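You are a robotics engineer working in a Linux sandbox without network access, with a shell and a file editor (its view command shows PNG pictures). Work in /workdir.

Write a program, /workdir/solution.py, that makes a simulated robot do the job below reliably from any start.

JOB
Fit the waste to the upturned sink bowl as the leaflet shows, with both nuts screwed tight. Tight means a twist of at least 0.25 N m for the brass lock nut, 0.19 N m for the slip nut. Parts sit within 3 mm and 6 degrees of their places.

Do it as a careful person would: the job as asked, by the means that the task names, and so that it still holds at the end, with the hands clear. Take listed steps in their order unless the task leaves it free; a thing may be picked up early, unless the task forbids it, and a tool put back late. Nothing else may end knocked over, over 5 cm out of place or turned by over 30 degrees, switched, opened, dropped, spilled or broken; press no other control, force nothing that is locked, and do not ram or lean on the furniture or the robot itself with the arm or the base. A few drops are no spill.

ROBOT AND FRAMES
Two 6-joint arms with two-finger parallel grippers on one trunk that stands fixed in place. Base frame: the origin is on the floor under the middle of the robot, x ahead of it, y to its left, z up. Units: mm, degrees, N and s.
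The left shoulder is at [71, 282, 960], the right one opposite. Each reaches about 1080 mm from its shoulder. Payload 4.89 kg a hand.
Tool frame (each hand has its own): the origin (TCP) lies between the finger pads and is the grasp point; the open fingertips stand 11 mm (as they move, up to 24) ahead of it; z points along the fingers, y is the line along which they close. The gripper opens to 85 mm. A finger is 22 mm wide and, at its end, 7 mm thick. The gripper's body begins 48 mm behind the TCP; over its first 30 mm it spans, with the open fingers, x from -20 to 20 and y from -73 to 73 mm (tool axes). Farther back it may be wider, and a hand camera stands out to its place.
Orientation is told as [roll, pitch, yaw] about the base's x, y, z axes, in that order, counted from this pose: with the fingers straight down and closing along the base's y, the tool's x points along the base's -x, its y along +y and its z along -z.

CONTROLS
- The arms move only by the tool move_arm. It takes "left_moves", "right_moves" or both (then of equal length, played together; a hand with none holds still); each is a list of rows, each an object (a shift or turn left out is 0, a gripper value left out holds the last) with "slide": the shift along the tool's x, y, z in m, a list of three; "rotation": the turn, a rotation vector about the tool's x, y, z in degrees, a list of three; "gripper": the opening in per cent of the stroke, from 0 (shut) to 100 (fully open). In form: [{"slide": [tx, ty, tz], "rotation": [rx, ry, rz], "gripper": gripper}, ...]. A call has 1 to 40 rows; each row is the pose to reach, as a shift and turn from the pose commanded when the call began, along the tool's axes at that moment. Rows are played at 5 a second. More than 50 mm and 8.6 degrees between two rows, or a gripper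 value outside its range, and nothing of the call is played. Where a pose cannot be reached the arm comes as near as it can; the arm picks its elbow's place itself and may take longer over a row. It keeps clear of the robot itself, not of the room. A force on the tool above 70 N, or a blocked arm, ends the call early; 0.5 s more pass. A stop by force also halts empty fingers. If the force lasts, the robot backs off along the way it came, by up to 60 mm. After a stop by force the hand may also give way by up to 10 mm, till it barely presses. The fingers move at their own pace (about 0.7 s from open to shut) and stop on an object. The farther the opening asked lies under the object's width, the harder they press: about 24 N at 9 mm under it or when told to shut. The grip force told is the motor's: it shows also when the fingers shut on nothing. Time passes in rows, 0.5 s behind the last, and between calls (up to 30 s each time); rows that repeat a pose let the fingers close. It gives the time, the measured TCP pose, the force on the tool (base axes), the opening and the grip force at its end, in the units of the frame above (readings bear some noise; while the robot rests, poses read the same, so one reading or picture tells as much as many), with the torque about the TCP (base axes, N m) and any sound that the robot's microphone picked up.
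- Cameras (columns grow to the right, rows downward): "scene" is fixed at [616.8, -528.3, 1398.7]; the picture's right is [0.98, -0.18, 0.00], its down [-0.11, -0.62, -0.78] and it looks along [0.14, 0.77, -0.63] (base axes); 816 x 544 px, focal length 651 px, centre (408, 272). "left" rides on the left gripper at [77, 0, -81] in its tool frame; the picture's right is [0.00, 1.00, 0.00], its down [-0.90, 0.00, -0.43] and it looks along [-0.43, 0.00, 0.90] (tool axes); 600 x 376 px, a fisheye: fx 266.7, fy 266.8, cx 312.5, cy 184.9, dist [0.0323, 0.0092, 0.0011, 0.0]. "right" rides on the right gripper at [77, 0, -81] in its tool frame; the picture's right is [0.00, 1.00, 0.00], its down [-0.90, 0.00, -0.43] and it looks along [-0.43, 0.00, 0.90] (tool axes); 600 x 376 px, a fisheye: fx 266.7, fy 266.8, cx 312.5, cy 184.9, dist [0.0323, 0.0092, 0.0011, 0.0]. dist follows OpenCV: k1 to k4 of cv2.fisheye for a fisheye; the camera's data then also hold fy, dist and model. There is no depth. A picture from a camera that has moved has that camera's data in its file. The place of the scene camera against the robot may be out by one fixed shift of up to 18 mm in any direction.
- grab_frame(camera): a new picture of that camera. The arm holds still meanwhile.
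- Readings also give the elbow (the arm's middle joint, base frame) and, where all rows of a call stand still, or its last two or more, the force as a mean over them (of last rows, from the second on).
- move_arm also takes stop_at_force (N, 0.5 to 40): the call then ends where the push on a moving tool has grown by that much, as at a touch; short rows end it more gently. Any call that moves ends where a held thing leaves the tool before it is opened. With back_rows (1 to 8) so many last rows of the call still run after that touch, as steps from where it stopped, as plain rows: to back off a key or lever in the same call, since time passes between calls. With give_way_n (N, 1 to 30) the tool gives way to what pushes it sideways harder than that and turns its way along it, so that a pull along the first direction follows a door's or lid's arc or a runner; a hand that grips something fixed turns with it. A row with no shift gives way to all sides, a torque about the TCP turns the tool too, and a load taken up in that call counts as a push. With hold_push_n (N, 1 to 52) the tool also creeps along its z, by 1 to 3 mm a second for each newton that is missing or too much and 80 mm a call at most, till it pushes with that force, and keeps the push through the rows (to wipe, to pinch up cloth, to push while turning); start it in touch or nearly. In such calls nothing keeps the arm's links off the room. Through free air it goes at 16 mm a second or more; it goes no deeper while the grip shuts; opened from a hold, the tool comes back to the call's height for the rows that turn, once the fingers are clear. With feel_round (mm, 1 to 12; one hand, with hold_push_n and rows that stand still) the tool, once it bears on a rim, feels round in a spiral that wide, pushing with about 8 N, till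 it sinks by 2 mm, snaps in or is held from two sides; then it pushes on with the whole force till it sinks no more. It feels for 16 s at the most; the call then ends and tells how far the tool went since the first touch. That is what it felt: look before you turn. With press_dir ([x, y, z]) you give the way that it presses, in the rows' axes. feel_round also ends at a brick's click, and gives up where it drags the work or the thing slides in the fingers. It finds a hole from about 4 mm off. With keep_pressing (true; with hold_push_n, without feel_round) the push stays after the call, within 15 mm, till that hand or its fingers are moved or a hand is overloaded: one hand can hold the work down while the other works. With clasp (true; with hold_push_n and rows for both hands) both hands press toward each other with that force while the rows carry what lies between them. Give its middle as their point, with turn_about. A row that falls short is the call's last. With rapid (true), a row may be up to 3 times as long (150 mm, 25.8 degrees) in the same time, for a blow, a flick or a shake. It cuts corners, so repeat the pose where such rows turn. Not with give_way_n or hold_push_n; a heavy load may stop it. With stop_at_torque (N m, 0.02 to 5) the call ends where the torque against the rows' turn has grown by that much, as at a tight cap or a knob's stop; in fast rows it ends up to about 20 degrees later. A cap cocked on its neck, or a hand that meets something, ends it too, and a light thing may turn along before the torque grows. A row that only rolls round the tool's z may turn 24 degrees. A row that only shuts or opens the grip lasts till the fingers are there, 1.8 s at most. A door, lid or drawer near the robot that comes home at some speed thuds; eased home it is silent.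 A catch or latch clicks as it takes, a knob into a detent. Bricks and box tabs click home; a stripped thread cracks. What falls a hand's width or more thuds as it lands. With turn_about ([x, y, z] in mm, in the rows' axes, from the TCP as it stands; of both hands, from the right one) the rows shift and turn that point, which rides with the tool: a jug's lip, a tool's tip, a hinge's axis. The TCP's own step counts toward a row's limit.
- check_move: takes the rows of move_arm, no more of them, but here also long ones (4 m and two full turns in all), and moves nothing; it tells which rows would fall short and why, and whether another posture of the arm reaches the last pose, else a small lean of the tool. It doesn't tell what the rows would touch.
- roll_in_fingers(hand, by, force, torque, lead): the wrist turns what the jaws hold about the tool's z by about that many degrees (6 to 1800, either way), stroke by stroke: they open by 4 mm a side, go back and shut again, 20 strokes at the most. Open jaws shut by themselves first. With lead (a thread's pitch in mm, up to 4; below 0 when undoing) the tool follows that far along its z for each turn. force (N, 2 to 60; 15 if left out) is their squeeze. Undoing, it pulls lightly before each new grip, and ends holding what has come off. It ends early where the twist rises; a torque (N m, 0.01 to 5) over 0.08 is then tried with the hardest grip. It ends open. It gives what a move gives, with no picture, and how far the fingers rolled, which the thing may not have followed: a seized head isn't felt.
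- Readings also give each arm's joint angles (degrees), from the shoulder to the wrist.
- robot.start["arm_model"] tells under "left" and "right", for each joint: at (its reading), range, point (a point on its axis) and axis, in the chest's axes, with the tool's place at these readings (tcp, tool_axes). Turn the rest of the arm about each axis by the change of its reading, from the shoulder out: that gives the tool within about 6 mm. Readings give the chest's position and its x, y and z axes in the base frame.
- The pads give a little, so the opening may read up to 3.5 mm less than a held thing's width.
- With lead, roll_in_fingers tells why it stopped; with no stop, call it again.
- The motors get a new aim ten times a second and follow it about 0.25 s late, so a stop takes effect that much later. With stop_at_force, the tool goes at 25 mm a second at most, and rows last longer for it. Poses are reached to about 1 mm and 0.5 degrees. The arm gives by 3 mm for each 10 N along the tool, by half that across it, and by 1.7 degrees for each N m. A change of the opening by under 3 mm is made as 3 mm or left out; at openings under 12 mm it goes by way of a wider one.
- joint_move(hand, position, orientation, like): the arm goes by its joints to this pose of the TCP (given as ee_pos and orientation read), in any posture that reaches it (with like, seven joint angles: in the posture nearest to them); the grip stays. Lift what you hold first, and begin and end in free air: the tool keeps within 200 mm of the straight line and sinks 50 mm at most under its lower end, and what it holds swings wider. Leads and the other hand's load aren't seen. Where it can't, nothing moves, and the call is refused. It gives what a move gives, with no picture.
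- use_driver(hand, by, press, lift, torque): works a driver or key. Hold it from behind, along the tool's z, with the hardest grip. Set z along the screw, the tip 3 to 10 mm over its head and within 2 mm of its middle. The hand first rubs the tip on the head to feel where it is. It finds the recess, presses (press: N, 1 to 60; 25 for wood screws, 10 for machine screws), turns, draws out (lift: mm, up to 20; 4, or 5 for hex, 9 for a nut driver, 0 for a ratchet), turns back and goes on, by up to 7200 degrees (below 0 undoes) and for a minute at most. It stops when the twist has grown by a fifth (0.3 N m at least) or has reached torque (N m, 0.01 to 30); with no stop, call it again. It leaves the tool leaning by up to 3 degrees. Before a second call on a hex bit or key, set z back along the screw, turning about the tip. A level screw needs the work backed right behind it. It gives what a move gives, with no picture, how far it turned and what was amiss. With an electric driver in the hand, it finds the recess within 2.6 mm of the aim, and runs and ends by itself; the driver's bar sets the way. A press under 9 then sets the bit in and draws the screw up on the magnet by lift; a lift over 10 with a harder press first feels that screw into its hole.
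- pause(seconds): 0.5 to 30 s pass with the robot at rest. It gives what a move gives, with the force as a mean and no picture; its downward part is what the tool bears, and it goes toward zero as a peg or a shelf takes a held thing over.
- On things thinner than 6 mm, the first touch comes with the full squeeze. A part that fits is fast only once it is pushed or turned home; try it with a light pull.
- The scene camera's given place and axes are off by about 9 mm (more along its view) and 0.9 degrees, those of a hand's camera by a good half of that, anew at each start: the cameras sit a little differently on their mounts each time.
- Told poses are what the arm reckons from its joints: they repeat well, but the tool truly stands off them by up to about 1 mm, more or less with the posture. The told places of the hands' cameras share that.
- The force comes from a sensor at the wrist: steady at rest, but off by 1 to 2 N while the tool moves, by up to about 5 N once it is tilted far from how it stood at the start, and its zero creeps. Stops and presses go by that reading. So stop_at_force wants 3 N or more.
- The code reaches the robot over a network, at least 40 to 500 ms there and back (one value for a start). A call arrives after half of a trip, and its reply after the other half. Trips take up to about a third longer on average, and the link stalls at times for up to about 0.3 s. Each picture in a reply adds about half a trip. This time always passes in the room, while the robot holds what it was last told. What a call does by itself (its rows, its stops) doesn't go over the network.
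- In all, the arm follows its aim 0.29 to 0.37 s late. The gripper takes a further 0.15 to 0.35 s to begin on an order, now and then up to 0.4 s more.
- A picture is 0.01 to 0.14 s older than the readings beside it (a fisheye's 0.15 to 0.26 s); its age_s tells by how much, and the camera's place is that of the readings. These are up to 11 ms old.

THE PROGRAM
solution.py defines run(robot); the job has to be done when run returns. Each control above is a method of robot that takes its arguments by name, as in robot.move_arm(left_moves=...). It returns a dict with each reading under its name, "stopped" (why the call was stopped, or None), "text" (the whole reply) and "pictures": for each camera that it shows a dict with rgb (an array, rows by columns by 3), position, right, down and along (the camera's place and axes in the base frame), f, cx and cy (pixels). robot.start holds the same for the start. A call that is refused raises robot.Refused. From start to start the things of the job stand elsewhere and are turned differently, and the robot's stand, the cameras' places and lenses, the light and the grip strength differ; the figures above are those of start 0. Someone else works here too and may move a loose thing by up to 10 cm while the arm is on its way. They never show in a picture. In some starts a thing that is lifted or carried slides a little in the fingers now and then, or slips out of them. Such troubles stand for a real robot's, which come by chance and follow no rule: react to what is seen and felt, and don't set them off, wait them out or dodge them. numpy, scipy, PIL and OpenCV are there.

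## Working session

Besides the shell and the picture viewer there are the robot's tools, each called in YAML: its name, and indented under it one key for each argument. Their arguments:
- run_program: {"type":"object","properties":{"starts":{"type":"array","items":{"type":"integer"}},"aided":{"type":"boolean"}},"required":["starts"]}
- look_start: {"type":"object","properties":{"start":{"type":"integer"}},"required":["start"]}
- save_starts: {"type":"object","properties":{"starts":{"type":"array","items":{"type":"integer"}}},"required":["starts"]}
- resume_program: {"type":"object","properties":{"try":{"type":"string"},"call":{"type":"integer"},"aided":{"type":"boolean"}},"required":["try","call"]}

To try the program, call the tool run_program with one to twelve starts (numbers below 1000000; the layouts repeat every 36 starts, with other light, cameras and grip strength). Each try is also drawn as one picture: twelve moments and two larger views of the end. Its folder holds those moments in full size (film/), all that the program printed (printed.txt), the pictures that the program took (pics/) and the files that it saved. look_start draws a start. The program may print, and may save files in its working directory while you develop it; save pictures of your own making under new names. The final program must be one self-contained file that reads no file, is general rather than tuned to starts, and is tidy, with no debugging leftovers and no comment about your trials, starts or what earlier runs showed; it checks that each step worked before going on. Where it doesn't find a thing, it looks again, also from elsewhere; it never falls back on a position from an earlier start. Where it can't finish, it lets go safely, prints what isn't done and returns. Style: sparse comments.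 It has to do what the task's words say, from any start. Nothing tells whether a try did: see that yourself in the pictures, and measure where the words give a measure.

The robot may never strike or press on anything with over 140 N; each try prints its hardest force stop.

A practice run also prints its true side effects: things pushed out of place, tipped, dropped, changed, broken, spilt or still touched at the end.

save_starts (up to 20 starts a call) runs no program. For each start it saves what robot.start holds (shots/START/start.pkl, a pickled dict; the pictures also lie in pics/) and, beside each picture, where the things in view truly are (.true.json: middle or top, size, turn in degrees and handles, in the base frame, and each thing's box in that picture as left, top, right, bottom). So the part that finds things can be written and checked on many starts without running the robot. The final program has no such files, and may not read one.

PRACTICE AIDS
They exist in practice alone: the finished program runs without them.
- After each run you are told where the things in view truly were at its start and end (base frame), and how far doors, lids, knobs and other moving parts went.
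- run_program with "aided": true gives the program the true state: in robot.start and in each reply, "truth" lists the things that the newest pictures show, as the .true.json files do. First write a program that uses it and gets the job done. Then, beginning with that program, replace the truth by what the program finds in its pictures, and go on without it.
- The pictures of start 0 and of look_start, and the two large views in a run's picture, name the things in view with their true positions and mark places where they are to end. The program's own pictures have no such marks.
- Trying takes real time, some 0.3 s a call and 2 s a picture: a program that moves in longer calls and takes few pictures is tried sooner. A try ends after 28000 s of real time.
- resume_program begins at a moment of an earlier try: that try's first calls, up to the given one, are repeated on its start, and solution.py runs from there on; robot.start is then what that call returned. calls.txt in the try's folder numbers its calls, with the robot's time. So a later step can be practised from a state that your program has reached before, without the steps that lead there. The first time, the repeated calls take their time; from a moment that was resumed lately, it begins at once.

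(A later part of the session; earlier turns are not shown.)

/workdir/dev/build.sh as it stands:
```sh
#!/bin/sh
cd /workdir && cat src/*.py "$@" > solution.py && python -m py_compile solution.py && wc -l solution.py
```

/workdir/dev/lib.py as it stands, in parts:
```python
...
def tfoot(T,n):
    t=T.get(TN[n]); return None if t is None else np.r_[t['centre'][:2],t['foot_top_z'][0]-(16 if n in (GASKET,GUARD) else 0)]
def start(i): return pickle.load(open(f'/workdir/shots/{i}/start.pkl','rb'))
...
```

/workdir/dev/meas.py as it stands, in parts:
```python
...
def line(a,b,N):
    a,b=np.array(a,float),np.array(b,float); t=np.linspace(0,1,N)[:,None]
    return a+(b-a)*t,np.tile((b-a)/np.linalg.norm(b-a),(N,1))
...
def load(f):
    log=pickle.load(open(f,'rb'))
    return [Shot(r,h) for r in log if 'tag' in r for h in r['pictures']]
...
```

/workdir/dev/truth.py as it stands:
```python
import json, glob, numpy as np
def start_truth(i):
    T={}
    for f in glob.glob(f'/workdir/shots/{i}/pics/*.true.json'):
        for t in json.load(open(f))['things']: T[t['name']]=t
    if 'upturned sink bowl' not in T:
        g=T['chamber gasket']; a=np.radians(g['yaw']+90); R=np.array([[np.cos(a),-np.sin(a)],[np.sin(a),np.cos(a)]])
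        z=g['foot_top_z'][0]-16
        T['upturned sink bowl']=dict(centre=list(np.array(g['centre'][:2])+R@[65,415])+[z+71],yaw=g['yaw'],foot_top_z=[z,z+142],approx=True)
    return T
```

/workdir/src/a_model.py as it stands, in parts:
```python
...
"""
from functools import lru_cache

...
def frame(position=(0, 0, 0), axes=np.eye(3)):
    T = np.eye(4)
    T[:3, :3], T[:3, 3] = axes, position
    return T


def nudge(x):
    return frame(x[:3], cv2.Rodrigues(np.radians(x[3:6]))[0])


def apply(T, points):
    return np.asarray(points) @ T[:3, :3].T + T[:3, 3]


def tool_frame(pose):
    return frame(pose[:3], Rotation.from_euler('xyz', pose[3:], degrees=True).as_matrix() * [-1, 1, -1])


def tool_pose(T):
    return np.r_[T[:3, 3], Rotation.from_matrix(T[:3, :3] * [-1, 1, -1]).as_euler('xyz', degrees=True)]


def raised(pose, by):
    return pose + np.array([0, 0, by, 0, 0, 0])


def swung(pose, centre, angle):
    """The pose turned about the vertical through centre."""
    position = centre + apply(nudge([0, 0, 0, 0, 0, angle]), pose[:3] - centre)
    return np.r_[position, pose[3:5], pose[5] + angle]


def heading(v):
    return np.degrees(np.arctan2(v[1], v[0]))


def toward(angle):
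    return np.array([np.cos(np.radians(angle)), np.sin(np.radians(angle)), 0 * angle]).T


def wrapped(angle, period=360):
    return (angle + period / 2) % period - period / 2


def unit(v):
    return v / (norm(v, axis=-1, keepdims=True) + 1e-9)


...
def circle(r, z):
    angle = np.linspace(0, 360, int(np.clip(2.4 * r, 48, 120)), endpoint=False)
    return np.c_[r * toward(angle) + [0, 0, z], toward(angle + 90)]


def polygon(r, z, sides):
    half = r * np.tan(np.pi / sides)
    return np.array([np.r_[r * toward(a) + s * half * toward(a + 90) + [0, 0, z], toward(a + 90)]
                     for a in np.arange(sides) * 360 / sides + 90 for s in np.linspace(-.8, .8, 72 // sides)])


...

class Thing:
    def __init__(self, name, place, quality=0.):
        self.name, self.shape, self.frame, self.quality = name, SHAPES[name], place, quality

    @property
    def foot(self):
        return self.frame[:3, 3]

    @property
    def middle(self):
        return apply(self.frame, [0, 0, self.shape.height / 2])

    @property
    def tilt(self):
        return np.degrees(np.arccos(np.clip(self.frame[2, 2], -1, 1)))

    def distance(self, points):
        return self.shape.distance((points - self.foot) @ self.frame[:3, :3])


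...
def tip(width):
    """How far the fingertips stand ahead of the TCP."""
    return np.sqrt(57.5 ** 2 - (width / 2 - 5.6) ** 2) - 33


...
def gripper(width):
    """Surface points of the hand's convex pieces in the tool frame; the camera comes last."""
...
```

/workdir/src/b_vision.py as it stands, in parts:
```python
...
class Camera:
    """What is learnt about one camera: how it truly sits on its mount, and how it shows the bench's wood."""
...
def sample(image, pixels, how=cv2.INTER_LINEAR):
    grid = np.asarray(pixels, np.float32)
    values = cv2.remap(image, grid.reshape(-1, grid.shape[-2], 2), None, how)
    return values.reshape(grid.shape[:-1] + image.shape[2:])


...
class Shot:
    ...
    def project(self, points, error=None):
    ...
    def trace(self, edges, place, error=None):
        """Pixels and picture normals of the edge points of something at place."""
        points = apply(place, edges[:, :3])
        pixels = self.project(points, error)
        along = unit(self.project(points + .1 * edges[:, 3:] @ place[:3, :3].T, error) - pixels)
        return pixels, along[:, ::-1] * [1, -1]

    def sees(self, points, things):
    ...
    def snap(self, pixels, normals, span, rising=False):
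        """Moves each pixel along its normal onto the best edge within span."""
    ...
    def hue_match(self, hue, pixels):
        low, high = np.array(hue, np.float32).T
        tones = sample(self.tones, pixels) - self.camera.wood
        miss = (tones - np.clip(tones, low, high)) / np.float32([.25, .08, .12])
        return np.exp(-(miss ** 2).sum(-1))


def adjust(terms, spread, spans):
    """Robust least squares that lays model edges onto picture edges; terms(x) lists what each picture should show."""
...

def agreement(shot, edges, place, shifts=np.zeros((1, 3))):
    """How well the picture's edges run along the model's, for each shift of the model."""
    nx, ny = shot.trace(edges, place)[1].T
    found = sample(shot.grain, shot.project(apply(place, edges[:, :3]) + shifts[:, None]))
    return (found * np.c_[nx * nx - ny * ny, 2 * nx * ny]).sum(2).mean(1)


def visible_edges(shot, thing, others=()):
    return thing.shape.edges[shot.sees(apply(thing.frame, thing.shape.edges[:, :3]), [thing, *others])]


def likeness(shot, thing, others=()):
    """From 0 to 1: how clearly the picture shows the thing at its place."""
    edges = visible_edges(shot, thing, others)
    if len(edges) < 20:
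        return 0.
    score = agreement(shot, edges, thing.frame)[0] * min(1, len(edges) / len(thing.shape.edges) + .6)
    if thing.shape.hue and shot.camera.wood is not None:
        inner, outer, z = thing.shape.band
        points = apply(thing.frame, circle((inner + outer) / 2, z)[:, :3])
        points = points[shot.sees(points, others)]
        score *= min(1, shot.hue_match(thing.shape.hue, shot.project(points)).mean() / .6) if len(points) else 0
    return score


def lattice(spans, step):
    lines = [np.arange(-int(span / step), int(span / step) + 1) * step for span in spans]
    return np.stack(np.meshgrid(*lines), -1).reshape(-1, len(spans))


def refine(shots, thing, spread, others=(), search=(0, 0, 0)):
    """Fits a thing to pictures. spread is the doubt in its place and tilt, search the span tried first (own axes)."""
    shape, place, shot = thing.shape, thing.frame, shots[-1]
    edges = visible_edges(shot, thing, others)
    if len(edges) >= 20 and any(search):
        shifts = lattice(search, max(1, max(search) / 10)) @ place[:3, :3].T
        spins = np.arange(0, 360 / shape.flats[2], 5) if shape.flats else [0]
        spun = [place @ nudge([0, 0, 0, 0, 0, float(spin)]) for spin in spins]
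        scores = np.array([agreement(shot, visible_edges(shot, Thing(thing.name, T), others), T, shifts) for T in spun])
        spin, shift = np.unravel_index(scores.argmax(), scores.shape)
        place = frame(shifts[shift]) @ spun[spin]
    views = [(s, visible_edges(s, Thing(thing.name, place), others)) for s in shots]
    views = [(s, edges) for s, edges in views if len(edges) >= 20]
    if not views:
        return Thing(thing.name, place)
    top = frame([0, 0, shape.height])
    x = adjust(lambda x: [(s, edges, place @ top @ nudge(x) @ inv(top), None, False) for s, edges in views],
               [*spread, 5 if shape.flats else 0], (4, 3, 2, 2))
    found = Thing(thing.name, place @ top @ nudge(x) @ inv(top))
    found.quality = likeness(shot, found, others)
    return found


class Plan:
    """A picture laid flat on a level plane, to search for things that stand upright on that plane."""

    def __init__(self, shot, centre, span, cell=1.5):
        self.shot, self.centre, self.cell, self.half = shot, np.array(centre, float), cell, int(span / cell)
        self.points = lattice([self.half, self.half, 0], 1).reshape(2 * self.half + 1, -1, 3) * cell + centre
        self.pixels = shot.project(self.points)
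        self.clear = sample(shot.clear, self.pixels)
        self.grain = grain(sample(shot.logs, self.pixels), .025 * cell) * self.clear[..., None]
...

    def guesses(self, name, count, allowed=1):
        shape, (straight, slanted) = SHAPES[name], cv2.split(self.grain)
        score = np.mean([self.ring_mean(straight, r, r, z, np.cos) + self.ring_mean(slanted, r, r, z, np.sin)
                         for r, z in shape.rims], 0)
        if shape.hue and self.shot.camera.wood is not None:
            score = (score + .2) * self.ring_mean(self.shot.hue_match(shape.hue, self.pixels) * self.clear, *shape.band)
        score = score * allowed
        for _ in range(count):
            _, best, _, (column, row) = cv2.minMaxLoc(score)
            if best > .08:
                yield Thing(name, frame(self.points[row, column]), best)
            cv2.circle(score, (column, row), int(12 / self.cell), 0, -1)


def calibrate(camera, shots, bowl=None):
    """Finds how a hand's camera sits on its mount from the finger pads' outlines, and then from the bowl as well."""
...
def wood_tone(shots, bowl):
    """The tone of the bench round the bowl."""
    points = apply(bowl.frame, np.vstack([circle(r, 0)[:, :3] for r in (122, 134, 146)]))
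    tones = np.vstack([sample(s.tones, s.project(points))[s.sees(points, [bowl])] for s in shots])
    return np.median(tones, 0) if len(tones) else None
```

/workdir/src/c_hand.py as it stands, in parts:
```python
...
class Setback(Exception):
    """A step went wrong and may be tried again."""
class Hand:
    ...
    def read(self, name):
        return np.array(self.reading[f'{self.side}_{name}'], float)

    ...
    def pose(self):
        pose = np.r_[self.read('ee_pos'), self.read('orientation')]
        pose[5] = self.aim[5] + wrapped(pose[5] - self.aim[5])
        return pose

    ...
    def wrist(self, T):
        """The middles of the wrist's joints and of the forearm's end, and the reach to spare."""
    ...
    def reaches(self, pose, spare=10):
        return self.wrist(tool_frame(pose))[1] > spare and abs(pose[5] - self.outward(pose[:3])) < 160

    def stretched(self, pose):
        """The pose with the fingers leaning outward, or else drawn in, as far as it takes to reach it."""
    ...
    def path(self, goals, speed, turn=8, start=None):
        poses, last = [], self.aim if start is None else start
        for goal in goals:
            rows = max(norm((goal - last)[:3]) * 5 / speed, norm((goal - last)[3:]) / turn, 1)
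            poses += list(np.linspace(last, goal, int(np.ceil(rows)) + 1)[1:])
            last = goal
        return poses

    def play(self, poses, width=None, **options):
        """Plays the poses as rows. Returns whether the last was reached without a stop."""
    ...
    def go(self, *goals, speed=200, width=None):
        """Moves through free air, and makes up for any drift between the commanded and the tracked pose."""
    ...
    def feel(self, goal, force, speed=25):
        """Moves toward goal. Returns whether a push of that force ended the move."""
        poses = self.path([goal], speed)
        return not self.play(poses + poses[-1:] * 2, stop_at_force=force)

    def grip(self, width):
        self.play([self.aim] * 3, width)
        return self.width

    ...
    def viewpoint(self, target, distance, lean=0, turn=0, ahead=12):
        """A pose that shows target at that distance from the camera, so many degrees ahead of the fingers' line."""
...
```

View /workdir/v/a.jpg

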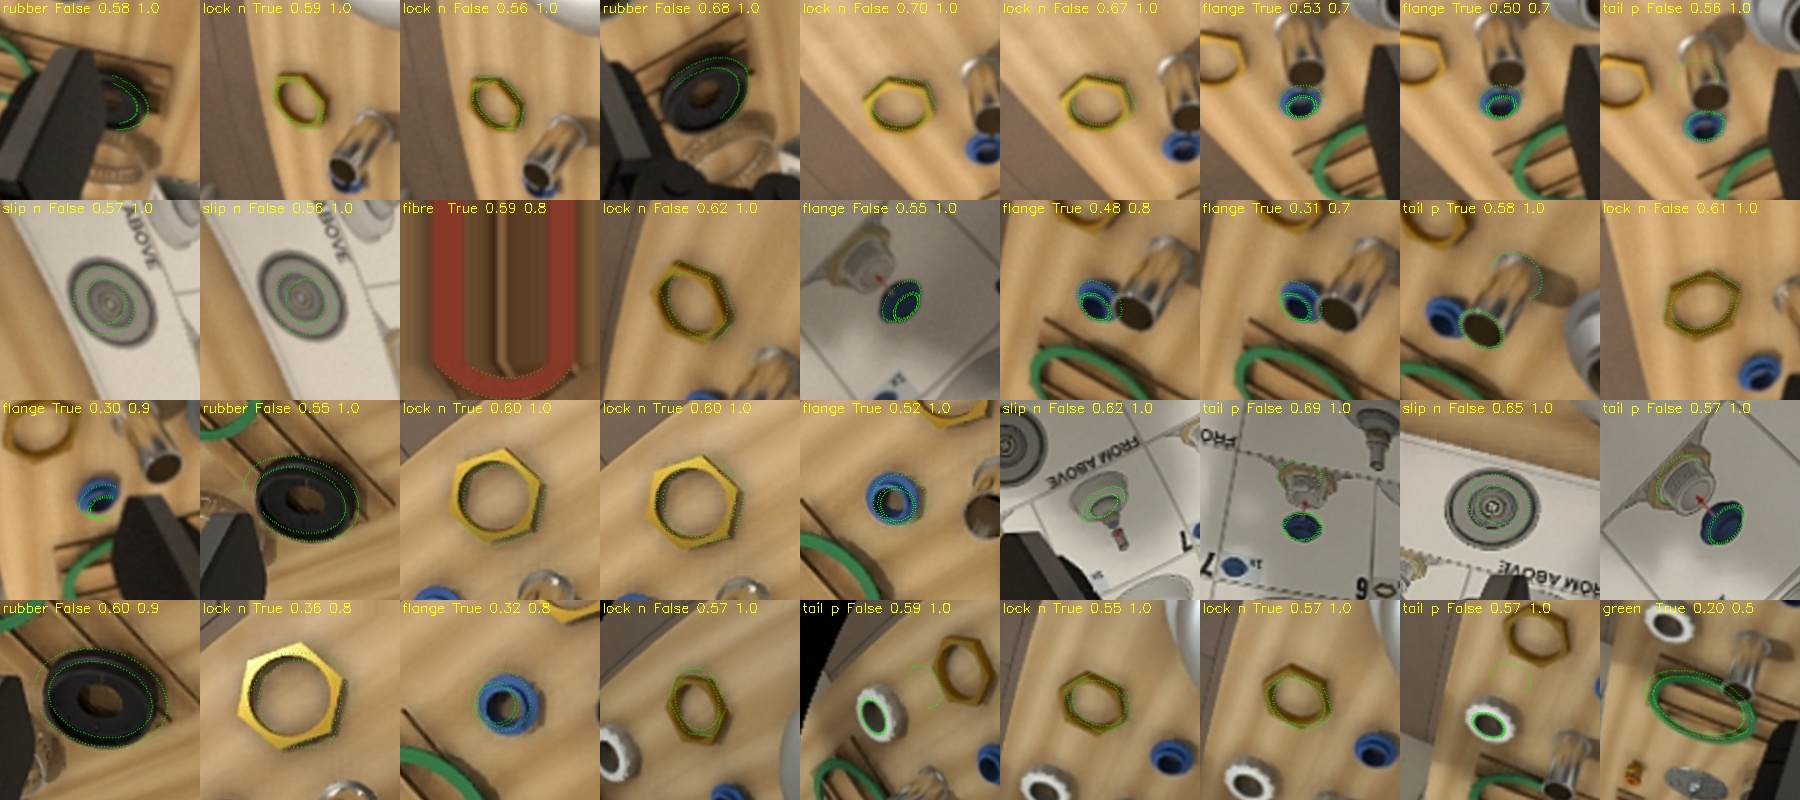

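```bash
cd /workdir && python - <<'E'
s=open('src/a_model.py').read()
a=s.index("def polygon"); b=s.index("class Thing")
s=s[:a]+'''def hexagon(r, z):
    return np.array([np.r_[r * toward(a) + s * r * toward(a + 90) + [0, 0, z], toward(a + 90)]
                     for a in np.arange(30, 360, 60) for s in np.linspace(-.47, .47, 12)])


class Shape:
    """A body of revolution: half section (r, z), rims that show as edges, and a band (r, r, z) of known hue."""
    CELL, MARGIN = .5, 80

    def __init__(self, section, rims, band=None, hue=None, flats=()):
        self.section = np.array(section, float)
        self.radius, self.height = self.section.max(0)
        self.rims, self.band, self.hue, self.flats = rims, band, hue, flats
        self.edges = np.vstack([circle(*rim) for rim in rims] + [hexagon(*rim) for rim in flats])
        self.skin = np.vstack([circle(*corner)[::4, :3] for corner in section])
        size = np.array([self.height + 2 * self.MARGIN, self.radius + self.MARGIN]) / self.CELL
        solid = np.zeros(size.astype(int), np.uint8)
        cv2.fillPoly(solid, [np.round((self.section + [0, self.MARGIN]) / self.CELL).astype(np.int32)], 1)
        outside, inside = (cv2.distanceTransform(m, cv2.DIST_L2, 5) for m in (1 - solid, solid))
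        self.field = (outside - inside) * self.CELL

    def distance(self, points):
        rows, columns = self.field.shape
        r = np.hypot(points[..., 0], points[..., 1]) / self.CELL + .5
        z = (points[..., 2] + self.MARGIN) / self.CELL + .5
        return self.field[np.clip(z, 0, rows - 1).astype(int), np.clip(r, 0, columns - 1).astype(int)]


BOWL, SEAL, FIBRE, CUP = 'sink bowl', 'rubber seal', 'fibre ring', 'pressure cup'
LOCK, WASHER, PIPE, SLIP = 'lock nut', 'flanged washer', 'tail pipe', 'slip nut'
GASKET, GUARD = 'green gasket', 'splash guard'

# A hue is the span of (log brightness, log red/green, log blue/green), each counted from the bench's wood.
WOOD = (-1, .5), (-.04, .06), (-.1, .06)
GREY = (-.9, .7), (-.28, -.1), (.2, .45)
WHITE = (-.3, .9), (-.27, -.12), (.22, .4)
BLACK = (-2.2, -.75), (-.3, -.1), (.22, .48)
RED = (-1.2, .1), (.4, .8), (0, .2)
BRASS = (-1.3, .4), (-.05, .2), (-1.5, -.3)
BLUE = (-1.6, .2), (-1.2, -.42), (.62, 1.1)
GREEN = (-1.2, .1), (-1.3, -.5), (-.2, 0)
SHAPES = {
    BOWL: Shape([(0, 0), (109.6, 0), (109.6, 2.9), (100, 3), (98, 45), (92, 58), (80, 64), (41.6, 64), (41.6, 88),
                 (23.8, 100), (23.8, 122), (20.3, 122), (20.3, 142), (14.5, 142), (14.5, 100), (0, 100)],
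                [(109.6, 2.9), (41.6, 88), (20.3, 142), (14.5, 142)], (60, 84, 64), GREY),
    SEAL: Shape([(43.3, 0), (55.7, 0), (55.7, 4), (43.3, 4)],
                [(55.7, 4), (43.3, 4), (55.7, 0), (43.3, 0)], (46, 53, 4), BLACK),
    FIBRE: Shape([(43.3, 0), (55.7, 0), (55.7, 2), (43.3, 2)],
                 [(55.7, 2), (43.3, 2), (55.7, 0), (43.3, 0)], (46, 53, 2), RED),
    CUP: Shape([(43, 0), (53.8, 0), (53.8, 2.4), (45.4, 2.4), (45.4, 20), (28, 33), (28, 43), (24.3, 43), (24.3, 32),
                (43, 19)], [(53.8, 2.4), (45.4, 20), (28, 43), (24.3, 43), (53.8, 0)], (32, 44, 26), GREY),
    LOCK: Shape([(24, 0), (28, 0), (28, 3), (30, 10), (24, 10)], [(24, 10), (24, 0)], (25, 28, 10), BRASS,
                flats=[(28, 10), (28, 0)]),
    WASHER: Shape([(12, 0), (14, 0), (14, 8.4), (20, 8.4), (20, 11.1), (14, 11.1), (14, 18.6), (12, 18.6)],
                  [(20, 11.1), (14, 18.6), (12, 18.6), (20, 8.4), (12, 0)], (15, 18, 12), BLUE),
    PIPE: Shape([(14.3, 0), (20, 0), (20, 2), (16, 2), (16, 65), (14.3, 65)], [(20, 2), (16, 65), (14.3, 65), (20, 0)]),
    SLIP: Shape([(21, 0), (25.6, 0), (25.6, 15), (24.1, 17), (16.4, 17), (16.4, 14), (21, 14)],
                [(16.4, 17), (16.4, 14), (25.4, 15.5), (25.6, 0)], (18, 23, 17), WHITE),
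    GASKET: Shape([(0, 0), (66, 0), (66, 20), (0, 20)], [(66, 20), (56, 20)], (58, 64, 20), GREEN),
    GUARD: Shape([(0, 0), (46, 0), (46, 38), (0, 38)], [(46, 38), (46, 16)], (25, 42, 38), BLACK),
}

# width, opening: of the grip; low: the fingertips' height over the part's foot; aside: the grip's distance from its
# axis. The foot's height over the bench as the part meets the work (entry), is let go (rest) and is home (seat).
Part = namedtuple('Part', 'width opening low aside entry rest seat')
PARTS = {
    SEAL: Part(13.4, 28, -3.5, 49.5, 142, 106, 64),
    FIBRE: Part(13, 28, -3.5, 49.5, 142, 106, 68),
    CUP: Part(54, 70, 34, 0, 142, 70, 70),
    LOCK: Part(56, 73, 1.5, 0, 142, 120, 113),
    WASHER: Part(27.5, 42, 12, 0, 142, 134, 134),
    PIPE: Part(32, 46, 40, 0, 153, 145, 145),
    SLIP: Part(52.8, 67, 1.5, 0, 210, 144, 133),
}
TWIST = {LOCK: .4, SLIP: .3}
PITCH, RAIL_HEIGHT = 2.3, 16


'''+s[b:]
s=s.replace("from functools import lru_cache","from collections import namedtuple\nfrom functools import lru_cache")
s=s.replace('''    @property
    def tilt(self):''','''    @property
    def top(self):
        return apply(self.frame, [0, 0, self.shape.height])

    @property
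    def tilt(self):''')
open('src/a_model.py','w').write(s)

s=open('src/b_vision.py').read()
a=s.index("def likeness"); b=s.index("def lattice")
s=s[:a]+'''def likeness(shot, thing, others=()):
    """From 0 to 1: how clearly the picture shows the thing at its place. None if too little of it is in view."""
    edges, shape = visible_edges(shot, thing, others), thing.shape
    if len(edges) < 40:
        return None
    pixels, normals = shot.trace(edges, thing.frame)
    found, good = shot.snap(pixels, normals, 2.5)
    parallel = (sample(shot.grain, pixels) * doubled(normals)).sum(1)
    score = np.mean(good * np.clip(2 - norm(found - pixels, axis=1), 0, 1) * np.clip(2.5 * parallel - .3, 0, 1))
    if shape.hue and shot.camera.wood is not None:
        inner, outer, z = shape.band
        points = apply(thing.frame, circle((inner + outer) / 2, z)[:, :3])
        points = points[shot.sees(points, others)]
        if len(points):
            score *= min(1, shot.hue_match(shape.hue, shot.project(points)).mean() / .5)
    return score


'''+s[b:]
s=s.replace('''    nx, ny = shot.trace(edges, place)[1].T
    found = sample(shot.grain, shot.project(apply(place, edges[:, :3]) + shifts[:, None]))
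    return (found * np.c_[nx * nx - ny * ny, 2 * nx * ny]).sum(2).mean(1)''','''    found = sample(shot.grain, shot.project(apply(place, edges[:, :3]) + shifts[:, None]))
    return (found * doubled(shot.trace(edges, place)[1])).sum(2).mean(1)''')
s=s.replace('''def agreement(shot, edges, place, shifts=np.zeros((1, 3))):''','''def doubled(normals):
    x, y = normals.T
    return np.c_[x * x - y * y, 2 * x * y]


def agreement(shot, edges, place, shifts):''')
a=s.index("def refine"); b=s.index("class Plan")
s=s[:a]+'''def refine(shots, thing, spread, others=(), search=(0, 0, 0)):
    """Fits a thing to pictures. spread is the doubt in its place and tilt, search the span tried first (own axes)."""
    def views(place):
        pairs = [(shot, visible_edges(shot, Thing(thing.name, place), others)) for shot in shots]
        return [pair for pair in pairs if len(pair[1]) >= 40]

    shape, place = thing.shape, thing.frame
    if any(search):
        shifts = lattice(search, max(1, max(search) / 10)) @ place[:3, :3].T
        spun = [place @ nudge([0, 0, 0, 0, 0, spin]) for spin in (np.arange(-30., 30, 6) if shape.flats else [0.])]
        scores = np.array([sum((agreement(*view, T, shifts) for view in views(T)), -1e-3 * norm(shifts, axis=1))
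                           for T in spun])
        spin, shift = np.unravel_index(scores.argmax(), scores.shape)
        place = frame(shifts[shift]) @ spun[spin]
    seen, top = views(place), frame([0, 0, shape.height])
    if not seen:
        return Thing(thing.name, place)
    x = adjust(lambda x: [(*view, place @ top @ nudge(x) @ inv(top), None, False) for view in seen],
               [*spread, 5 if shape.flats else 0], (3, 3, 2, 2))
    found = Thing(thing.name, place @ top @ nudge(x) @ inv(top))
    scores = [likeness(shot, found, others) or 0 for shot, _ in seen]
    found.quality = np.average(scores, weights=[len(edges) for _, edges in seen])
    return found


'''+s[b:]
open('src/b_vision.py','w').write(s)
E
cat > src/d_job.py <<'E'


# The job

SURE = .5


class Job:
    def __init__(self, robot):
        self.robot = robot
        self.hands = [Hand(robot, 'right'), Hand(robot, 'left')]
        self.scene = Camera()
        self.hand = self.bowl = self.held = None
        self.loose, self.fitted = {}, []

    # What stands where

    def seated(self, name, height=None):
        return Thing(name, frame(self.bowl.foot + [0, 0, PARTS[name].seat if height is None else height]))

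    def things(self, but=None):
        work = [self.bowl] + [self.seated(name) for name in self.fitted] if self.bowl else []
        return [thing for thing in work + list(self.loose.values()) if thing.name != but]

    def room(self, hand, pose, width, but=None):
        """The least gap between the hand, with what it holds, and the things on the bench."""
        T = tool_frame(pose)
        points = apply(T, np.vstack(gripper(round(width)) + ([apply(self.held.frame, self.held.shape.skin)] if self.held else [])))
        joints = hand.wrist(T)[0]
        joints = np.vstack([joints, T[:3, 3] - 160 * T[:3, 2]])
        return min([min(t.distance(points).min(), 2 * (t.distance(joints).min() - 60)) for t in self.things(but)] + [40])

    # Getting about

    def parking(self, hand):
        return np.r_[hand.base + [330, 0, 140], 0, 0, 0]

    def use(self, hand):
        for other in self.hands:
            if other is not hand and norm(other.aim - self.parking(other)) > 5:
                self.hand = other
                self.travel(self.parking(other))
        self.hand = hand

    def travel(self, goal, width=None):
        """Up, across and down, no higher than it takes to pass over everything."""
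        hand = self.hand
        widest = max(hand.width, width or 0)
        wanted = min(18, self.room(hand, goal, widest) - 1)
        for height in max(hand.aim[2], goal[2]) + np.arange(0, 300, 15):
            ends = [hand.stretched(raised(pose, height - pose[2])) for pose in (hand.aim, goal)]
            if all(self.room(hand, pose, widest) >= wanted for pose in hand.path(ends[1:], 75, start=ends[0])):
                break
        hand.go(*ends, goal, speed=100 if self.held else 200, width=width)

    def view(self, target, distance, width=85, **how):
        self.travel(self.hand.viewpoint(target, distance, **how), width)
        return self.hand.shot()

    def nearest(self, point):
        return min(self.hands, key=lambda hand: norm(point - hand.base))

    # Finding things

    def spot_bowl(self, shots, centre, span):
        best = Thing(BOWL, frame())
        for shot in shots:
            known = shot.camera.wood
            for guess in Plan(shot, centre, span, 3).guesses(BOWL, 4):
                shot.camera.wood = wood_tone([shot], guess) if known is None else known
                stack = [Thing(name, guess.frame @ frame([0, 0, PARTS[name].seat])) for name in self.fitted]
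                best = max(best, refine([shot], guess, (10, 10, 10, 0, 0), stack, (15, 15, 15)), key=quality)
            shot.camera.wood = known
        return best

    def find_bowl(self):
        pictures, ahead = self.robot.start['pictures'], np.array([750., 0, 740])
        shots = [Shot(pictures['scene'], self.scene)] + [hand.shot(pictures[hand.side]) for hand in self.hands]
        for hand, across in [(hand, across) for across in (100, 350) for hand in self.hands] + [(None, 0)]:
            bowl = self.spot_bowl(shots, ahead, 750)
            if bowl.quality > SURE:
                return bowl
            if hand:
                self.use(hand)
                self.travel(np.array([560, hand.sign * across, 1090, 0, -20, 0]))
                shots = [hand.shot(), Shot(self.robot.grab_frame(camera='scene')['pictures']['scene'], self.scene)]
        raise Setback('the bowl is not to be seen')

    def discover(self, shots, names, centre, span):
        """Looks for upright things in each picture, and keeps those that all pictures agree on."""
        found = []
        for rise in (0, RAIL_HEIGHT):
            wanted = [name for name in names if not rise or name in (SEAL, FIBRE)]
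            plans = [Plan(shot, [*centre[:2], self.bowl.foot[2] + rise], span) for shot in shots if wanted]
            for name in wanted:
                guesses = sorted((guess for plan in plans for guess in plan.guesses(name, 4)), key=quality)
                for guess in guesses:
                    guess.votes = sum(other.quality for other in guesses if norm(other.foot - guess.foot) < 7)
                for _ in range(3):
                    if guesses:
                        guess = max(guesses, key=lambda g: g.votes + g.quality)
                        guesses = [other for other in guesses if norm(other.foot - guess.foot) > 15]
                        steep = [shot for shot in shots if unit(shot.eye - guess.foot)[2] > .55]
                        found.append(refine(steep, guess, (3, 3, 1, 0, 0), self.things(name), (4, 4, 0)))
                        found[-1].votes = guess.votes
        kept = []
        for thing in sorted(found, key=lambda t: -t.quality - .05 * min(t.votes, 2)):
            if thing.quality > SURE - .1 and not any(
                    thing.name == other.name or norm((thing.foot - other.foot)[:2]) < max(thing.shape.radius, other.shape.radius)
                    for other in kept + [self.bowl]):
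                kept.append(thing)
        self.found = found
        self.loose.update({thing.name: thing for thing in kept})

    def survey(self):
        self.bowl, overview = self.find_bowl(), []
        for hand in self.hands:
            self.use(hand)
            shots = [self.view(self.bowl.foot, distance, width, turn=turn * hand.sign, ahead=ahead)
                     for distance, width, turn, ahead in ((370, 34, 25, 15), (410, 59, -25, 17), (440, 85, 0, 21))]
            calibrate(hand.camera, shots)
            bowl = self.spot_bowl(shots[:2], self.bowl.foot, 260)
            if bowl.quality < SURE:
                raise Setback('the bowl is not where it seemed to be')
            self.bowl = calibrate(hand.camera, shots, bowl)
            hand.camera.wood = wood_tone(shots, self.bowl)
            overview += shots
        self.discover(overview, [*PARTS, GASKET, GUARD], self.bowl.foot, 560)
        self.overview = overview
E
cat >> src/b_vision.py <<'E'


def quality(thing):
    return thing.quality
E
sed -i 's/        score = score \* allowed/        score = score * (unit(self.shot.eye - self.points)[..., 2] > .4)/; s/def guesses(self, name, count, allowed=1)/def guesses(self, name, count)/' src/b_vision.py
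cat > dev/hook.py <<'E'

import pickle, time, traceback
np.set_printoptions(precision=2,suppress=True,linewidth=220)
TN={BOWL:'upturned sink bowl',LOCK:'brass lock nut',GASKET:'chamber gasket'}
class Dev:
    T={}; shots=[]; f=None; clock=0; calls=0
def log(*a):
    if Dev.f is None: Dev.f=open('dev.txt','w')
    print(f'[{Dev.calls} {Dev.clock:.0f}s p{len(Dev.shots)}]',*a,file=Dev.f,flush=True)
def err(t):
    if t is None: return 'None'
    u=Dev.T.get(TN.get(t.name,t.name))
    return f'{t.name} q{t.quality:.2f} foot {t.foot} tilt {t.tilt:.1f}'+(f' | err {(t.middle-u["centre"]).round(1)} true z {u["foot_top_z"][0]:.0f} tilt {u["tilt"]} yaw {u["yaw"]:.0f}' if u else '')
class Proxy:
    def __init__(s,r): s.r=r; s.start=r.start; s.Refused=r.Refused; Dev.T.update({t['name']:t for t in r.start.get('truth',[])})
    def __getattr__(s,n):
        def f(**kw):
            r=getattr(s.r,n)(**kw); Dev.calls+=1; Dev.clock=r.get('clock',Dev.clock)
            if n=='grab_frame': Dev.T.update({t['name']:t for t in r.get('truth',[])})
            if n=='move_arm':
                h='left' if 'left_moves' in kw else 'right'
                log('    .',h[0],len(kw[h+'_moves']),{k:v for k,v in kw.items() if 'moves' not in k} or '',r[h+'_ee_pos'],r[h+'_orientation'],'F',r.get(h+'_mean force',r[h+'_wrist_force']),'T',r[h+'_ft_torque'],'w',r[h+'_width'],(r['stopped'] or '')[:90],r.get('heard',''),'REACH' if 'out of reach' in r['text'] else '')
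            return r
        return f
_shot=Hand.shot
def shot(self,picture=None):
    s=_shot(self,picture); Dev.shots.append(dict(side=self.side,pic=s.lens,tool=s.tool,width=s.width,truth=dict(Dev.T),call=Dev.calls)); return s
Hand.shot=shot
def wrap(name):
    f=getattr(Job,name)
    def g(self,*a,**k):
        log('>',name,[x if isinstance(x,str) else x.name for x in a if isinstance(x,(str,Thing))])
        try: r=f(self,*a,**k)
        except Setback as e: log('<',name,'SETBACK',e); raise
        if isinstance(r,Thing): log('<',name,err(r))
        elif r is not None: log('<',name,r)
        if name=='discover':
            for t in self.loose.values(): log('   ',err(t))
        if name=='check_held': log('    held',err(Thing(self.held.name,Dev.shots[-1]['tool']@self.held.frame,self.held.quality)),'in tool',self.held.foot)
        return r
    setattr(Job,name,g)
for n in 'find_bowl spot_bowl discover survey find choose_grasp pick check_held place lower_ring insert press_ring screw inspect locate_bowl set_down fit recover search_fallen tighten upend relay'.split():
    if hasattr(Job,n): wrap(n)
_init=Job.__init__
def init(self,robot): _init(self,robot); Dev.job=self
Job.__init__=init
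_run=run
def run(robot):
    t=time.time()
    try: _run(Proxy(robot))
    except Exception: log(traceback.format_exc()); raise
    finally:
        log('real',round(time.time()-t),'cpu',round(time.process_time()))
        j=Dev.job
        for s in Dev.shots: s['pic']=dict(s['pic'],rgb=cv2.imencode('.png',s['pic']['rgb'])[1])
        pickle.dump(dict(log=Dev.shots,truth=Dev.T,cams={h.side:(h.camera.error,h.camera.wood) for h in j.hands},bowl=j.bowl and j.bowl.frame),open('log.pkl','wb'))
E
cat > /tmp/r.py <<'E'
def run(robot):
    Job(robot).survey()
E
cat >> dev/lib.py <<'E'
ORDER=list(PARTS)
def loadrun(pre):
    D=pickle.load(open(glob.glob(f'/workdir/runs/{pre}*/log.pkl')[0],'rb')); cams={}
    for h,(e,w) in D['cams'].items(): cams[h]=Camera(); cams[h].error=e; cams[h].wood=w
    def get(i):
        e=D['log'][i]; s=Shot(dict(e['pic'],rgb=cv2.imdecode(e['pic']['rgb'],1)),cams[e['side']],e['tool'],e['width']); s.truth=e['truth']; return s
    return D,get
E
df -h /workdir | tail -1; dev/build.sh /tmp/r.py dev/hook.py; python - <<'E'
exec(open('/workdir/dev/lib.py').read())
class R: pass
o=[]
for i in range(36):
    r=R(); r.start=start(i); j=Job(r); P=r.start['pictures']
    b=j.spot_bowl([Shot(P['scene'],j.scene)]+[h.shot(P[h.side]) for h in j.hands],np.array([750.,0,740]),750)
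    o.append(f'{i}:{b.quality:.2f}/{norm(b.foot-tfoot(start_truth(i),BOWL)):.0f}')
print(' '.join(o))
E
```

```text
/dev/vda        252G  1.9G   80G   3% /
780 solution.py
0:0.91/9 1:0.90/11 2:0.91/4 3:0.92/33 4:0.93/21 5:0.91/15 6:0.92/13 7:0.88/10 8:0.79/19 9:0.90/37 10:0.89/16 11:0.91/9 12:0.95/12 13:0.33/89 14:0.92/21 15:0.93/5 16:0.93/25 17:0.91/4 18:0.88/30 19:0.79/8 20:0.92/29 21:0.93/22 22:0.88/9 23:0.79/14 24:0.84/19 25:0.96/24 26:0.93/28 27:0.88/25 28:0.85/16 29:0.89/20 30:0.85/6 31:0.94/17 32:0.92/26 33:0.90/16 34:0.90/38 35:0.90/28
```

```bash
cd /workdir && cat >> src/d_job.py <<'E'

    def two_views(self, target, distance, ahead=20):
        turns = sorted((-35, 35), key=lambda turn: abs(heading(target - self.hand.base) + turn - self.hand.aim[5]))
        return [self.view(target, distance, turn=turn, ahead=ahead) for turn in turns]

    def locate_bowl(self, also=()):
        """Measures the work from close by, with the hand in use."""
        for _ in range(2):
            top = max(thing.top[2] for thing in [self.bowl, *map(self.seated, self.fitted), *also])
            shots = self.two_views(np.r_[self.bowl.foot[:2], top], 165)
            bowl = refine(shots, self.bowl, (3, 3, 2, 0, 0), self.things(BOWL) + list(also), (10, 10, 0))
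            if bowl.quality > SURE:
                self.bowl = bowl
                return shots
            self.refind_bowl()
        raise Setback('the bowl cannot be measured')

    def refind_bowl(self):
        bowl = self.spot_bowl(self.two_views(self.bowl.foot, 420), self.bowl.foot, 320)
        if bowl.quality < SURE:
            raise Setback('the bowl is not to be seen')
        self.bowl = Thing(BOWL, frame([*bowl.foot[:2], self.bowl.foot[2]]), bowl.quality)

    def inspect(self, name, height=None):
        """Measures a part that should be on the waste, its foot at about that height."""
        shots = self.locate_bowl([self.seated(name, height)])
        return refine(shots, self.seated(name, height), (1.5, 1.5, 3, 3, 3), self.things(name), (2, 2, 10))

    def in_place(self, thing, low, high):
        offset = thing.foot - self.bowl.foot
        return thing.quality > SURE - .1 and low < offset[2] < high and norm(offset[:2]) < 2.7 and thing.tilt < 4

    def find(self, name, near=None):
        """Looks for a part that is not where it was last seen, in ever wider rounds."""
        last = self.loose.pop(name, None)
        centre = self.bowl.foot
        places = [np.r_[p[:2], centre[2]] for p in (near, last and last.foot) if p is not None]
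        places += [centre + 200 * toward(heading(centre) + angle) for angle in (-110, 180, 110)]
        for place in places:
            self.use(self.hand if norm(place - self.hand.base) < 950 else self.nearest(place))
            self.discover(self.two_views(place, 330, 17), [name], place, 300)
            if name in self.loose:
                return self.loose[name]
        raise Setback(f'the {name} is not to be found')

    # Picking up

    def grasp(self, thing, yaw, lean, side=1, low=None):
        """The pose that grips a part, and the part's frame with its y along the closing line."""
        part = PARTS[thing.name]
        place = thing.frame @ nudge([0, 0, 0, 0, 0, heading(toward(yaw) @ thing.frame[:3, :3])])
        low = part.low if low is None else low
        axes = tool_frame([0, 0, 0, 0, -lean, 0])
        corner = -apply(axes, [11, 0, 8])[2]
        pad = np.array([0, side * part.aside, low + max(8, corner - (4.5 if part.aside else 0))])
        pose = tool_pose(place @ frame(pad) @ axes @ frame([0, 0, 8 - tip(part.width)]))
        pose[5] = yaw + wrapped(pose[5] - yaw)
        return pose, place

    def holding_at(self, hand, held, foot, turn=0):
        """The pose in which a held part stands upright with its foot there."""
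        yaw = heading(foot - hand.base) + turn
        return tool_pose(nudge([*foot, 0, 0, yaw]) @ inv(held))

    def best_turn(self, hand, held, foot):
        return next((turn for turn in (0, 20, -20, 35, -35) if hand.reaches(self.holding_at(hand, held, foot, turn))), None)

    def choose_grasp(self, thing, goal):
        """The arm, heading and lean with which the part can be both taken and brought over goal."""
        part, options = PARTS[thing.name], []
        for hand in self.hands:
            if any(norm((thing.foot - self.parking(other)[:3])[:2]) < 280 for other in self.hands if other is not hand):
                continue
            outward = heading(thing.foot - hand.base)
            turns = np.arange(-100, 101, 10.)
            if thing.shape.flats:
                turns = wrapped(heading(thing.frame[:3, 0]) - outward, 60) + np.arange(-120, 121, 60)
            for turn in turns:
                cost = abs(turn) / 15 + 2 * (hand is not self.hand) + norm(thing.foot - hand.base) / 200
                if part.aside and self.rails is not None:
                    cost += max(0, abs(wrapped(outward + turn - self.rails, 180)) - 12)
                options += [(cost + lean, hand, outward + turn, lean, side)
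                            for lean in range(0, 37, 3) for side in ((1, -1) if part.aside else (1,))]
        best, least = None, np.inf
        for cost, hand, *how in sorted(options, key=lambda option: option[0]):
            if cost >= least:
                break
            pose, place = self.grasp(thing, *how)
            if not hand.reaches(raised(pose, 45)) or self.best_turn(hand, inv(tool_frame(pose)) @ place, goal) is None:
                continue
            room = min(self.room(hand, raised(pose, up), part.opening, thing.name) for up in (0, 20))
            cost += 1.5 * max(0, 14 - room)
            if room > 1 and cost < least:
                best, least = (hand, *how), cost
        if best is None:
            raise Setback(f'no hand can get at the {thing.name}')
        return best

    def pick(self, name, goal):
        part = PARTS[name]
        for _ in range(5):
            thing = self.loose.get(name) or self.find(name)
            hand, yaw, lean, side = self.choose_grasp(thing, goal)
            if hand is not self.hand or self.measured_by is not hand:
                self.use(hand)
                self.aim_at_work(name)
            shots = []
            for up in (thing.shape.height - part.low + 60, thing.shape.height - part.low + 12, 0):
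                pose, place = self.grasp(thing, yaw, lean, side)
                if not shots:
                    self.travel(hand.stretched(raised(pose, up)), 85)
                elif up:
                    hand.grip(part.opening)
                    hand.go(raised(pose, up), speed=120)
                elif hand.feel(pose, 4):
                    hand.go(raised(hand.aim, 1.2))
                shots.append(hand.shot())
                seen = refine(shots[-1:], Thing(name, place), (3, 3, .7, 0, 0), self.things(name), (9, 9, 0) if up else (3, 3, 0))
                self.note(seen)
                if seen.quality < SURE - .05 or not up and max(norm(seen.foot - thing.foot), hand.aim[2] - pose[2] - 3) > 2.5:
                    break
                thing = self.loose[name] = seen
                yaw += wrapped(heading(thing.frame[:3, 0]) - yaw)
            else:
                if abs(hand.grip(0) - part.width) < 3:
                    held = inv(shots[-1].tool) @ thing.frame
                    held[1, 3] = -side * part.aside
                    self.held = Thing(name, held)
                    self.origin = self.loose.pop(name)
                    hand.go(raised(hand.aim, 30), speed=50)
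                    return
                hand.grip(part.opening)
            self.find(name)
        raise Setback(f'the {name} cannot be gripped')

    def note(self, *a):
        pass

    def check_held(self):
        """Measures how the part sits in the fingers, and makes sure that the work has stayed put."""
        hand, name = self.hand, self.held.name
        if abs(hand.width - PARTS[name].width) > 5:
            raise Setback(f'the {name} has shifted in the fingers')
        shot = hand.shot()
        expected = shot.tool @ self.held.frame
        seen = refine([shot], Thing(name, expected), (1, .3, .1, .1, .1))
        pad = shot.tool @ frame([0, 0, tip(hand.width) - 8])
        slid = max((refine([shot], Thing(name, pad @ nudge([0, 0, 0, 0, pitch, 0]) @ inv(pad) @ expected),
                           (3, .5, 3, 2, 6), search=(8, 0, 8)) for pitch in (0., -12., 12.)), key=quality)
        self.note(seen, slid, (inv(expected) @ seen.frame)[:3, 3], (inv(expected) @ slid.frame)[:3, 3])
        if slid.quality > seen.quality + .06 or norm(seen.foot - expected[:3, 3]) > 1:
            seen = slid
        if seen.quality < SURE - .1:
            raise Setback(f'the {name} does not sit right in the fingers')
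        self.held = Thing(name, inv(shot.tool) @ seen.frame, seen.quality)
        bowl = refine([shot], self.bowl, (3, 3, 0, 0, 0), self.things(BOWL) + [seen], (6, 6, 0))
        self.note(bowl, bowl.foot - self.bowl.foot)

    # Fitting

    def aim_at_work(self, name):
        """Finds the line on which the part has to go down."""
        mate = {PIPE: WASHER, SLIP: PIPE}.get(name)
        if mate:
            self.axis = self.inspect(mate).top[:2]
        else:
            self.locate_bowl()
            self.axis = self.bowl.foot[:2]
        self.measured_by = self.hand

    def over_work(self, height, offset=(0, 0)):
        """The pose that holds the part upright on the waste's axis, its foot at that height."""
        foot = np.r_[self.axis + offset, self.bowl.foot[2]]
        turn = self.best_turn(self.hand, self.held.frame, foot + [0, 0, PARTS[self.held.name].entry + 15])
        return self.holding_at(self.hand, self.held.frame, foot + [0, 0, height], turn or 0)

    def held_height(self):
        return apply(tool_frame(self.hand.pose), self.held.foot)[2] - self.bowl.foot[2]

    def let_go(self, opening):
        self.hand.grip(opening)
        self.held = None

    def place(self, name):
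        hand, part = self.hand, PARTS[name]
        self.travel(self.over_work(part.entry + 20))
        for attempt in range(8):
            self.check_held()
            offset = toward(137.5 * attempt)[:2] * .55 * attempt ** .5
            hand.go(self.over_work(part.entry + 4, offset), speed=60)
            for height, speed in ((max(part.rest, part.entry - 20), 8), (part.rest - 1, 25)):
                if hand.feel(self.over_work(height, offset), 3.5, speed):
                    break
            self.note(self.held_height())
            if name in (CUP, WASHER, PIPE) and self.held_height() < part.entry - 1:
                hand.feel(self.over_work(part.seat - 4, offset), 12, 8)
            if self.held_height() < part.rest + (2 if name in (CUP, WASHER, PIPE) else 1.5 if name == LOCK else 12):
                self.let_go(part.width + 6 if part.aside else part.opening)
                return
            hand.go(raised(hand.aim, part.entry + 12 - self.held_height()), speed=40)
        raise Setback(f'the {name} does not go on')

    def press_ring(self, name, start):
        """Walks a ring down the waste with the shut fingertips, a little at a time on three sides."""
        hand, shape = self.hand, SHAPES[name]
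        outward = heading(self.bowl.foot - hand.base)
        spots = [0, 115, -115]
        end = PARTS[name].seat + shape.height - 2.5
        for level in np.linspace(start + shape.height, end, int((start + shape.height - end) / 9) + 2)[1:]:
            for turn in spots:
                point = self.bowl.foot - 57 * toward(outward + turn) + [0, 0, level]
                for lean in range(0, 30, 2):
                    axes = nudge([0, 0, 0, *(-lean * toward(outward + 90))]) @ tool_frame([0, 0, 0, 0, 0, outward + turn])
                    pose = tool_pose(frame(point) @ axes @ frame([0, 0, -tip(0)]))
                    if hand.reaches(raised(pose, 40), 6):
                        break
                self.travel(raised(pose, 105 - level), 0)
                hand.go(raised(pose, min(16, 98 - level)), speed=60)
                hand.feel(pose, 14)
                hand.go(raised(pose, 105 - level))
            spots = spots[1:] + spots[:1] if 0 else spots

    def screw(self, nut):
        """Runs a nut down stroke by stroke and tightens it."""
        hand, name, part = self.hand, nut.name, PARTS[nut.name]
        centre, outward = self.bowl.foot, heading(self.bowl.foot - hand.base)
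        height, spin = nut.foot[2] - centre[2], heading(nut.frame[:3, 0])

        def gripping(yaw, lean):
            thing = Thing(name, frame(centre + [0, 0, max(height, part.seat)]))
            pose = self.grasp(thing, yaw, lean, low=2)[0]
            return raised(pose, max(0, centre[2] + 164.5 + .3 * lean - pose[2])) if name == SLIP else pose

        lean, sweep = next(((lean, sweep) for lean, sweep in [(0, 120), (3, 120), (6, 120), (9, 120)] + [(a, 60) for a in range(9, 30, 3)]
                            if all(hand.reaches(gripping(outward + s * (sweep / 2 + 30), lean), 6) for s in (1, -1))), (30, 60))
        for stroke in range(int(8 * 360 / sweep)):
            yaw = outward + sweep / 2
            start = gripping(yaw + (wrapped(spin - yaw, 60) if stroke or nut.shape.flats else 0), lean)
            if stroke:
                back = np.linspace(hand.aim[5] - start[5], 0, int(abs(hand.aim[5] - start[5]) / 8) + 2)
                hand.go(*[swung(start, centre, angle) for angle in back[1:]])
            else:
                self.travel(raised(start, 70 if name == SLIP else 35), part.opening)
                if hand.feel(start, 5):
                    raise Setback(f'the fingers cannot get round the {name}')
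            if abs(hand.grip(0) - part.width) > 3.5:
                hand.grip(part.opening)
                raise Setback(f'the {name} is not between the fingers')
            arc = [raised(swung(start, centre, -angle), -.8 - PITCH * angle / 360) for angle in np.linspace(0, sweep, int(sweep / 7.5) + 1)]
            free = hand.play(arc + arc[-1:], stop_at_torque=.15)
            turned = start[5] - hand.aim[5]
            height -= PITCH * turned / 360
            tight = (not free or hand.read('ft_torque')[2] > .1) and self.tighten(name, centre)
            spin = hand.aim[5]
            hand.grip(part.opening)
            if tight:
                return
        raise Setback(f'the {name} does not get tight')

    def tighten(self, name, centre):
        """Turns on in small steps, bearing down so that the bowl does not turn along, till the twist is reached."""
        hand = self.hand
        start, twists = hand.aim, []
        for angle in range(0, 43, 3):
            pose = swung(start, centre, -angle)
            hand.play([raised(pose, -2.5)] * 3)
            twists.append(hand.read('ft_torque')[2])
            if np.mean(twists[-2:]) >= TWIST[name]:
                break
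        hand.play([pose] * 2)
        return np.mean(twists[-2:]) >= .8 * TWIST[name]

    def fit(self, name):
        part = PARTS[name]
        self.pick(name, self.bowl.foot + [0, 0, part.entry + 20])
        self.place(name)
        self.hand.go(self.hand.stretched(raised(self.hand.aim, 75 if name == SLIP else 50)), speed=100)
        if name in (SEAL, LOCK, SLIP):
            self.use(self.nearest(self.bowl.foot))
        thing = self.inspect(name, {SEAL: 85, LOCK: 120, SLIP: 140}.get(name))
        if name == SEAL:
            self.press_ring(name, thing.foot[2] - self.bowl.foot[2])
            thing = self.inspect(name)
        if name in TWIST:
            if not self.in_place(thing, part.seat - 2, part.rest + 3):
                raise Setback(f'the {name} does not sit on its thread')
            self.screw(thing)
            self.hand.go(self.hand.stretched(raised(self.hand.aim, 75 if name == SLIP else 40)), speed=100)
            thing = self.inspect(name)
        if not self.in_place(thing, part.seat - 2.5, part.seat + 2):
            raise Setback(f'the {name} is not home')
        self.fitted.append(name)
        self.axis = (thing.top if name in (WASHER, PIPE) else self.bowl.foot)[:2]
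        self.measured_by = self.hand


def run(robot):
    job = Job(robot)
    job.survey()
    job.measured_by = None
    job.rails = heading(job.loose[FIBRE].foot - job.loose[SEAL].foot)
    for name in PARTS:
        job.fit(name)
E
cat >> dev/hook.py <<'E'
Job.note=lambda self,*a: log('    note',*[err(x)+';' if isinstance(x,Thing) else x for x in a])
E
dev/build.sh dev/hook.py; wc -l src/*
```

```text
1082 solution.py
  206 src/a_model.py
  263 src/b_vision.py
  124 src/c_hand.py
  432 src/d_job.py
 1025 total
```

run_program:
  starts: [24]
  aided: true

```text
start 24: the program crashed; ended at 296 s after 104 calls; force stops 0; side effects: none; picture: runs/014_start24/film.png
truly, at the start (base frame, mm): rubber seal middle [720.0, 196.0, 748.0], turned -97.0 degrees; fibre ring middle [863.0, 180.0, 747.0], turned -97.0 degrees; pressure cup middle [919.0, -329.0, 752.0], turned -97.0 degrees; flanged washer middle [634.0, -20.0, 740.0], turned 70.0 degrees; tail pipe middle [716.0, -289.0, 763.0], turned -143.0 degrees; brass lock nut middle [680.0, -189.0, 735.0], turned -89.0 degrees; slip nut middle [636.0, -268.0, 739.0], turned -129.0 degrees; chamber gasket middle [680.0, -431.0, 748.0], turned -96.0 degrees; ring board middle [791.0, 188.0, 738.0], turned -97.0 degrees; gasket board middle [755.0, -439.0, 738.0], turned -96.0 degrees; knurled hub nut middle [596.0, -658.0, 741.0], turned -96.0 degrees; upturned sink bowl middle [788.0, -25.0, 801.0], turned -96.0 degrees; splash guard middle [834.0, -447.0, 757.0], turned -96.0 degrees; steel turntable middle [693.0, -668.0, 740.0], turned -96.0 degrees
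truly, at the end (base frame, mm): rubber seal middle [788.0, -24.0, 797.0], turned -109.0 degrees; fibre ring middle [787.0, -25.0, 800.0], turned -111.0 degrees; pressure cup middle [919.0, -329.0, 752.0], turned -97.0 degrees; flanged washer middle [634.0, -20.0, 740.0], turned 70.0 degrees; tail pipe middle [716.0, -289.0, 763.0], turned -143.0 degrees; brass lock nut middle [680.0, -189.0, 735.0], turned -89.0 degrees; slip nut middle [636.0, -268.0, 739.0], turned -129.0 degrees; upturned sink bowl middle [788.0, -25.0, 801.0], turned -96.0 degrees; sink waste leaflet middle [1035.0, -51.0, 863.0], turned -96.0 degrees; ring board middle [791.0, 188.0, 738.0], turned -97.0 degrees; splash guard middle [834.0, -447.0, 757.0], turned -96.0 degrees; gasket board middle [755.0, -439.0, 738.0], turned -96.0 degrees; chamber gasket middle [680.0, -431.0, 748.0], turned -96.0 degrees
Traceback (most recent call last):
  File "solution.py", line 1075, in run
    try: _run(Proxy(robot))
         ~~~~^^^^^^^^^^^^^^
  File "solution.py", line 1025, in run
    job.fit(name)
    ~~~~~~~^^^^^^
  File "solution.py", line 1058, in g
    try: r=f(self,*a,**k)
           ~^^^^^^^^^^^^^
  File "solution.py", line 1013, in fit
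    raise Setback(f'the {name} is not home')
<run_path>.Setback: the fibre ring is not home
```

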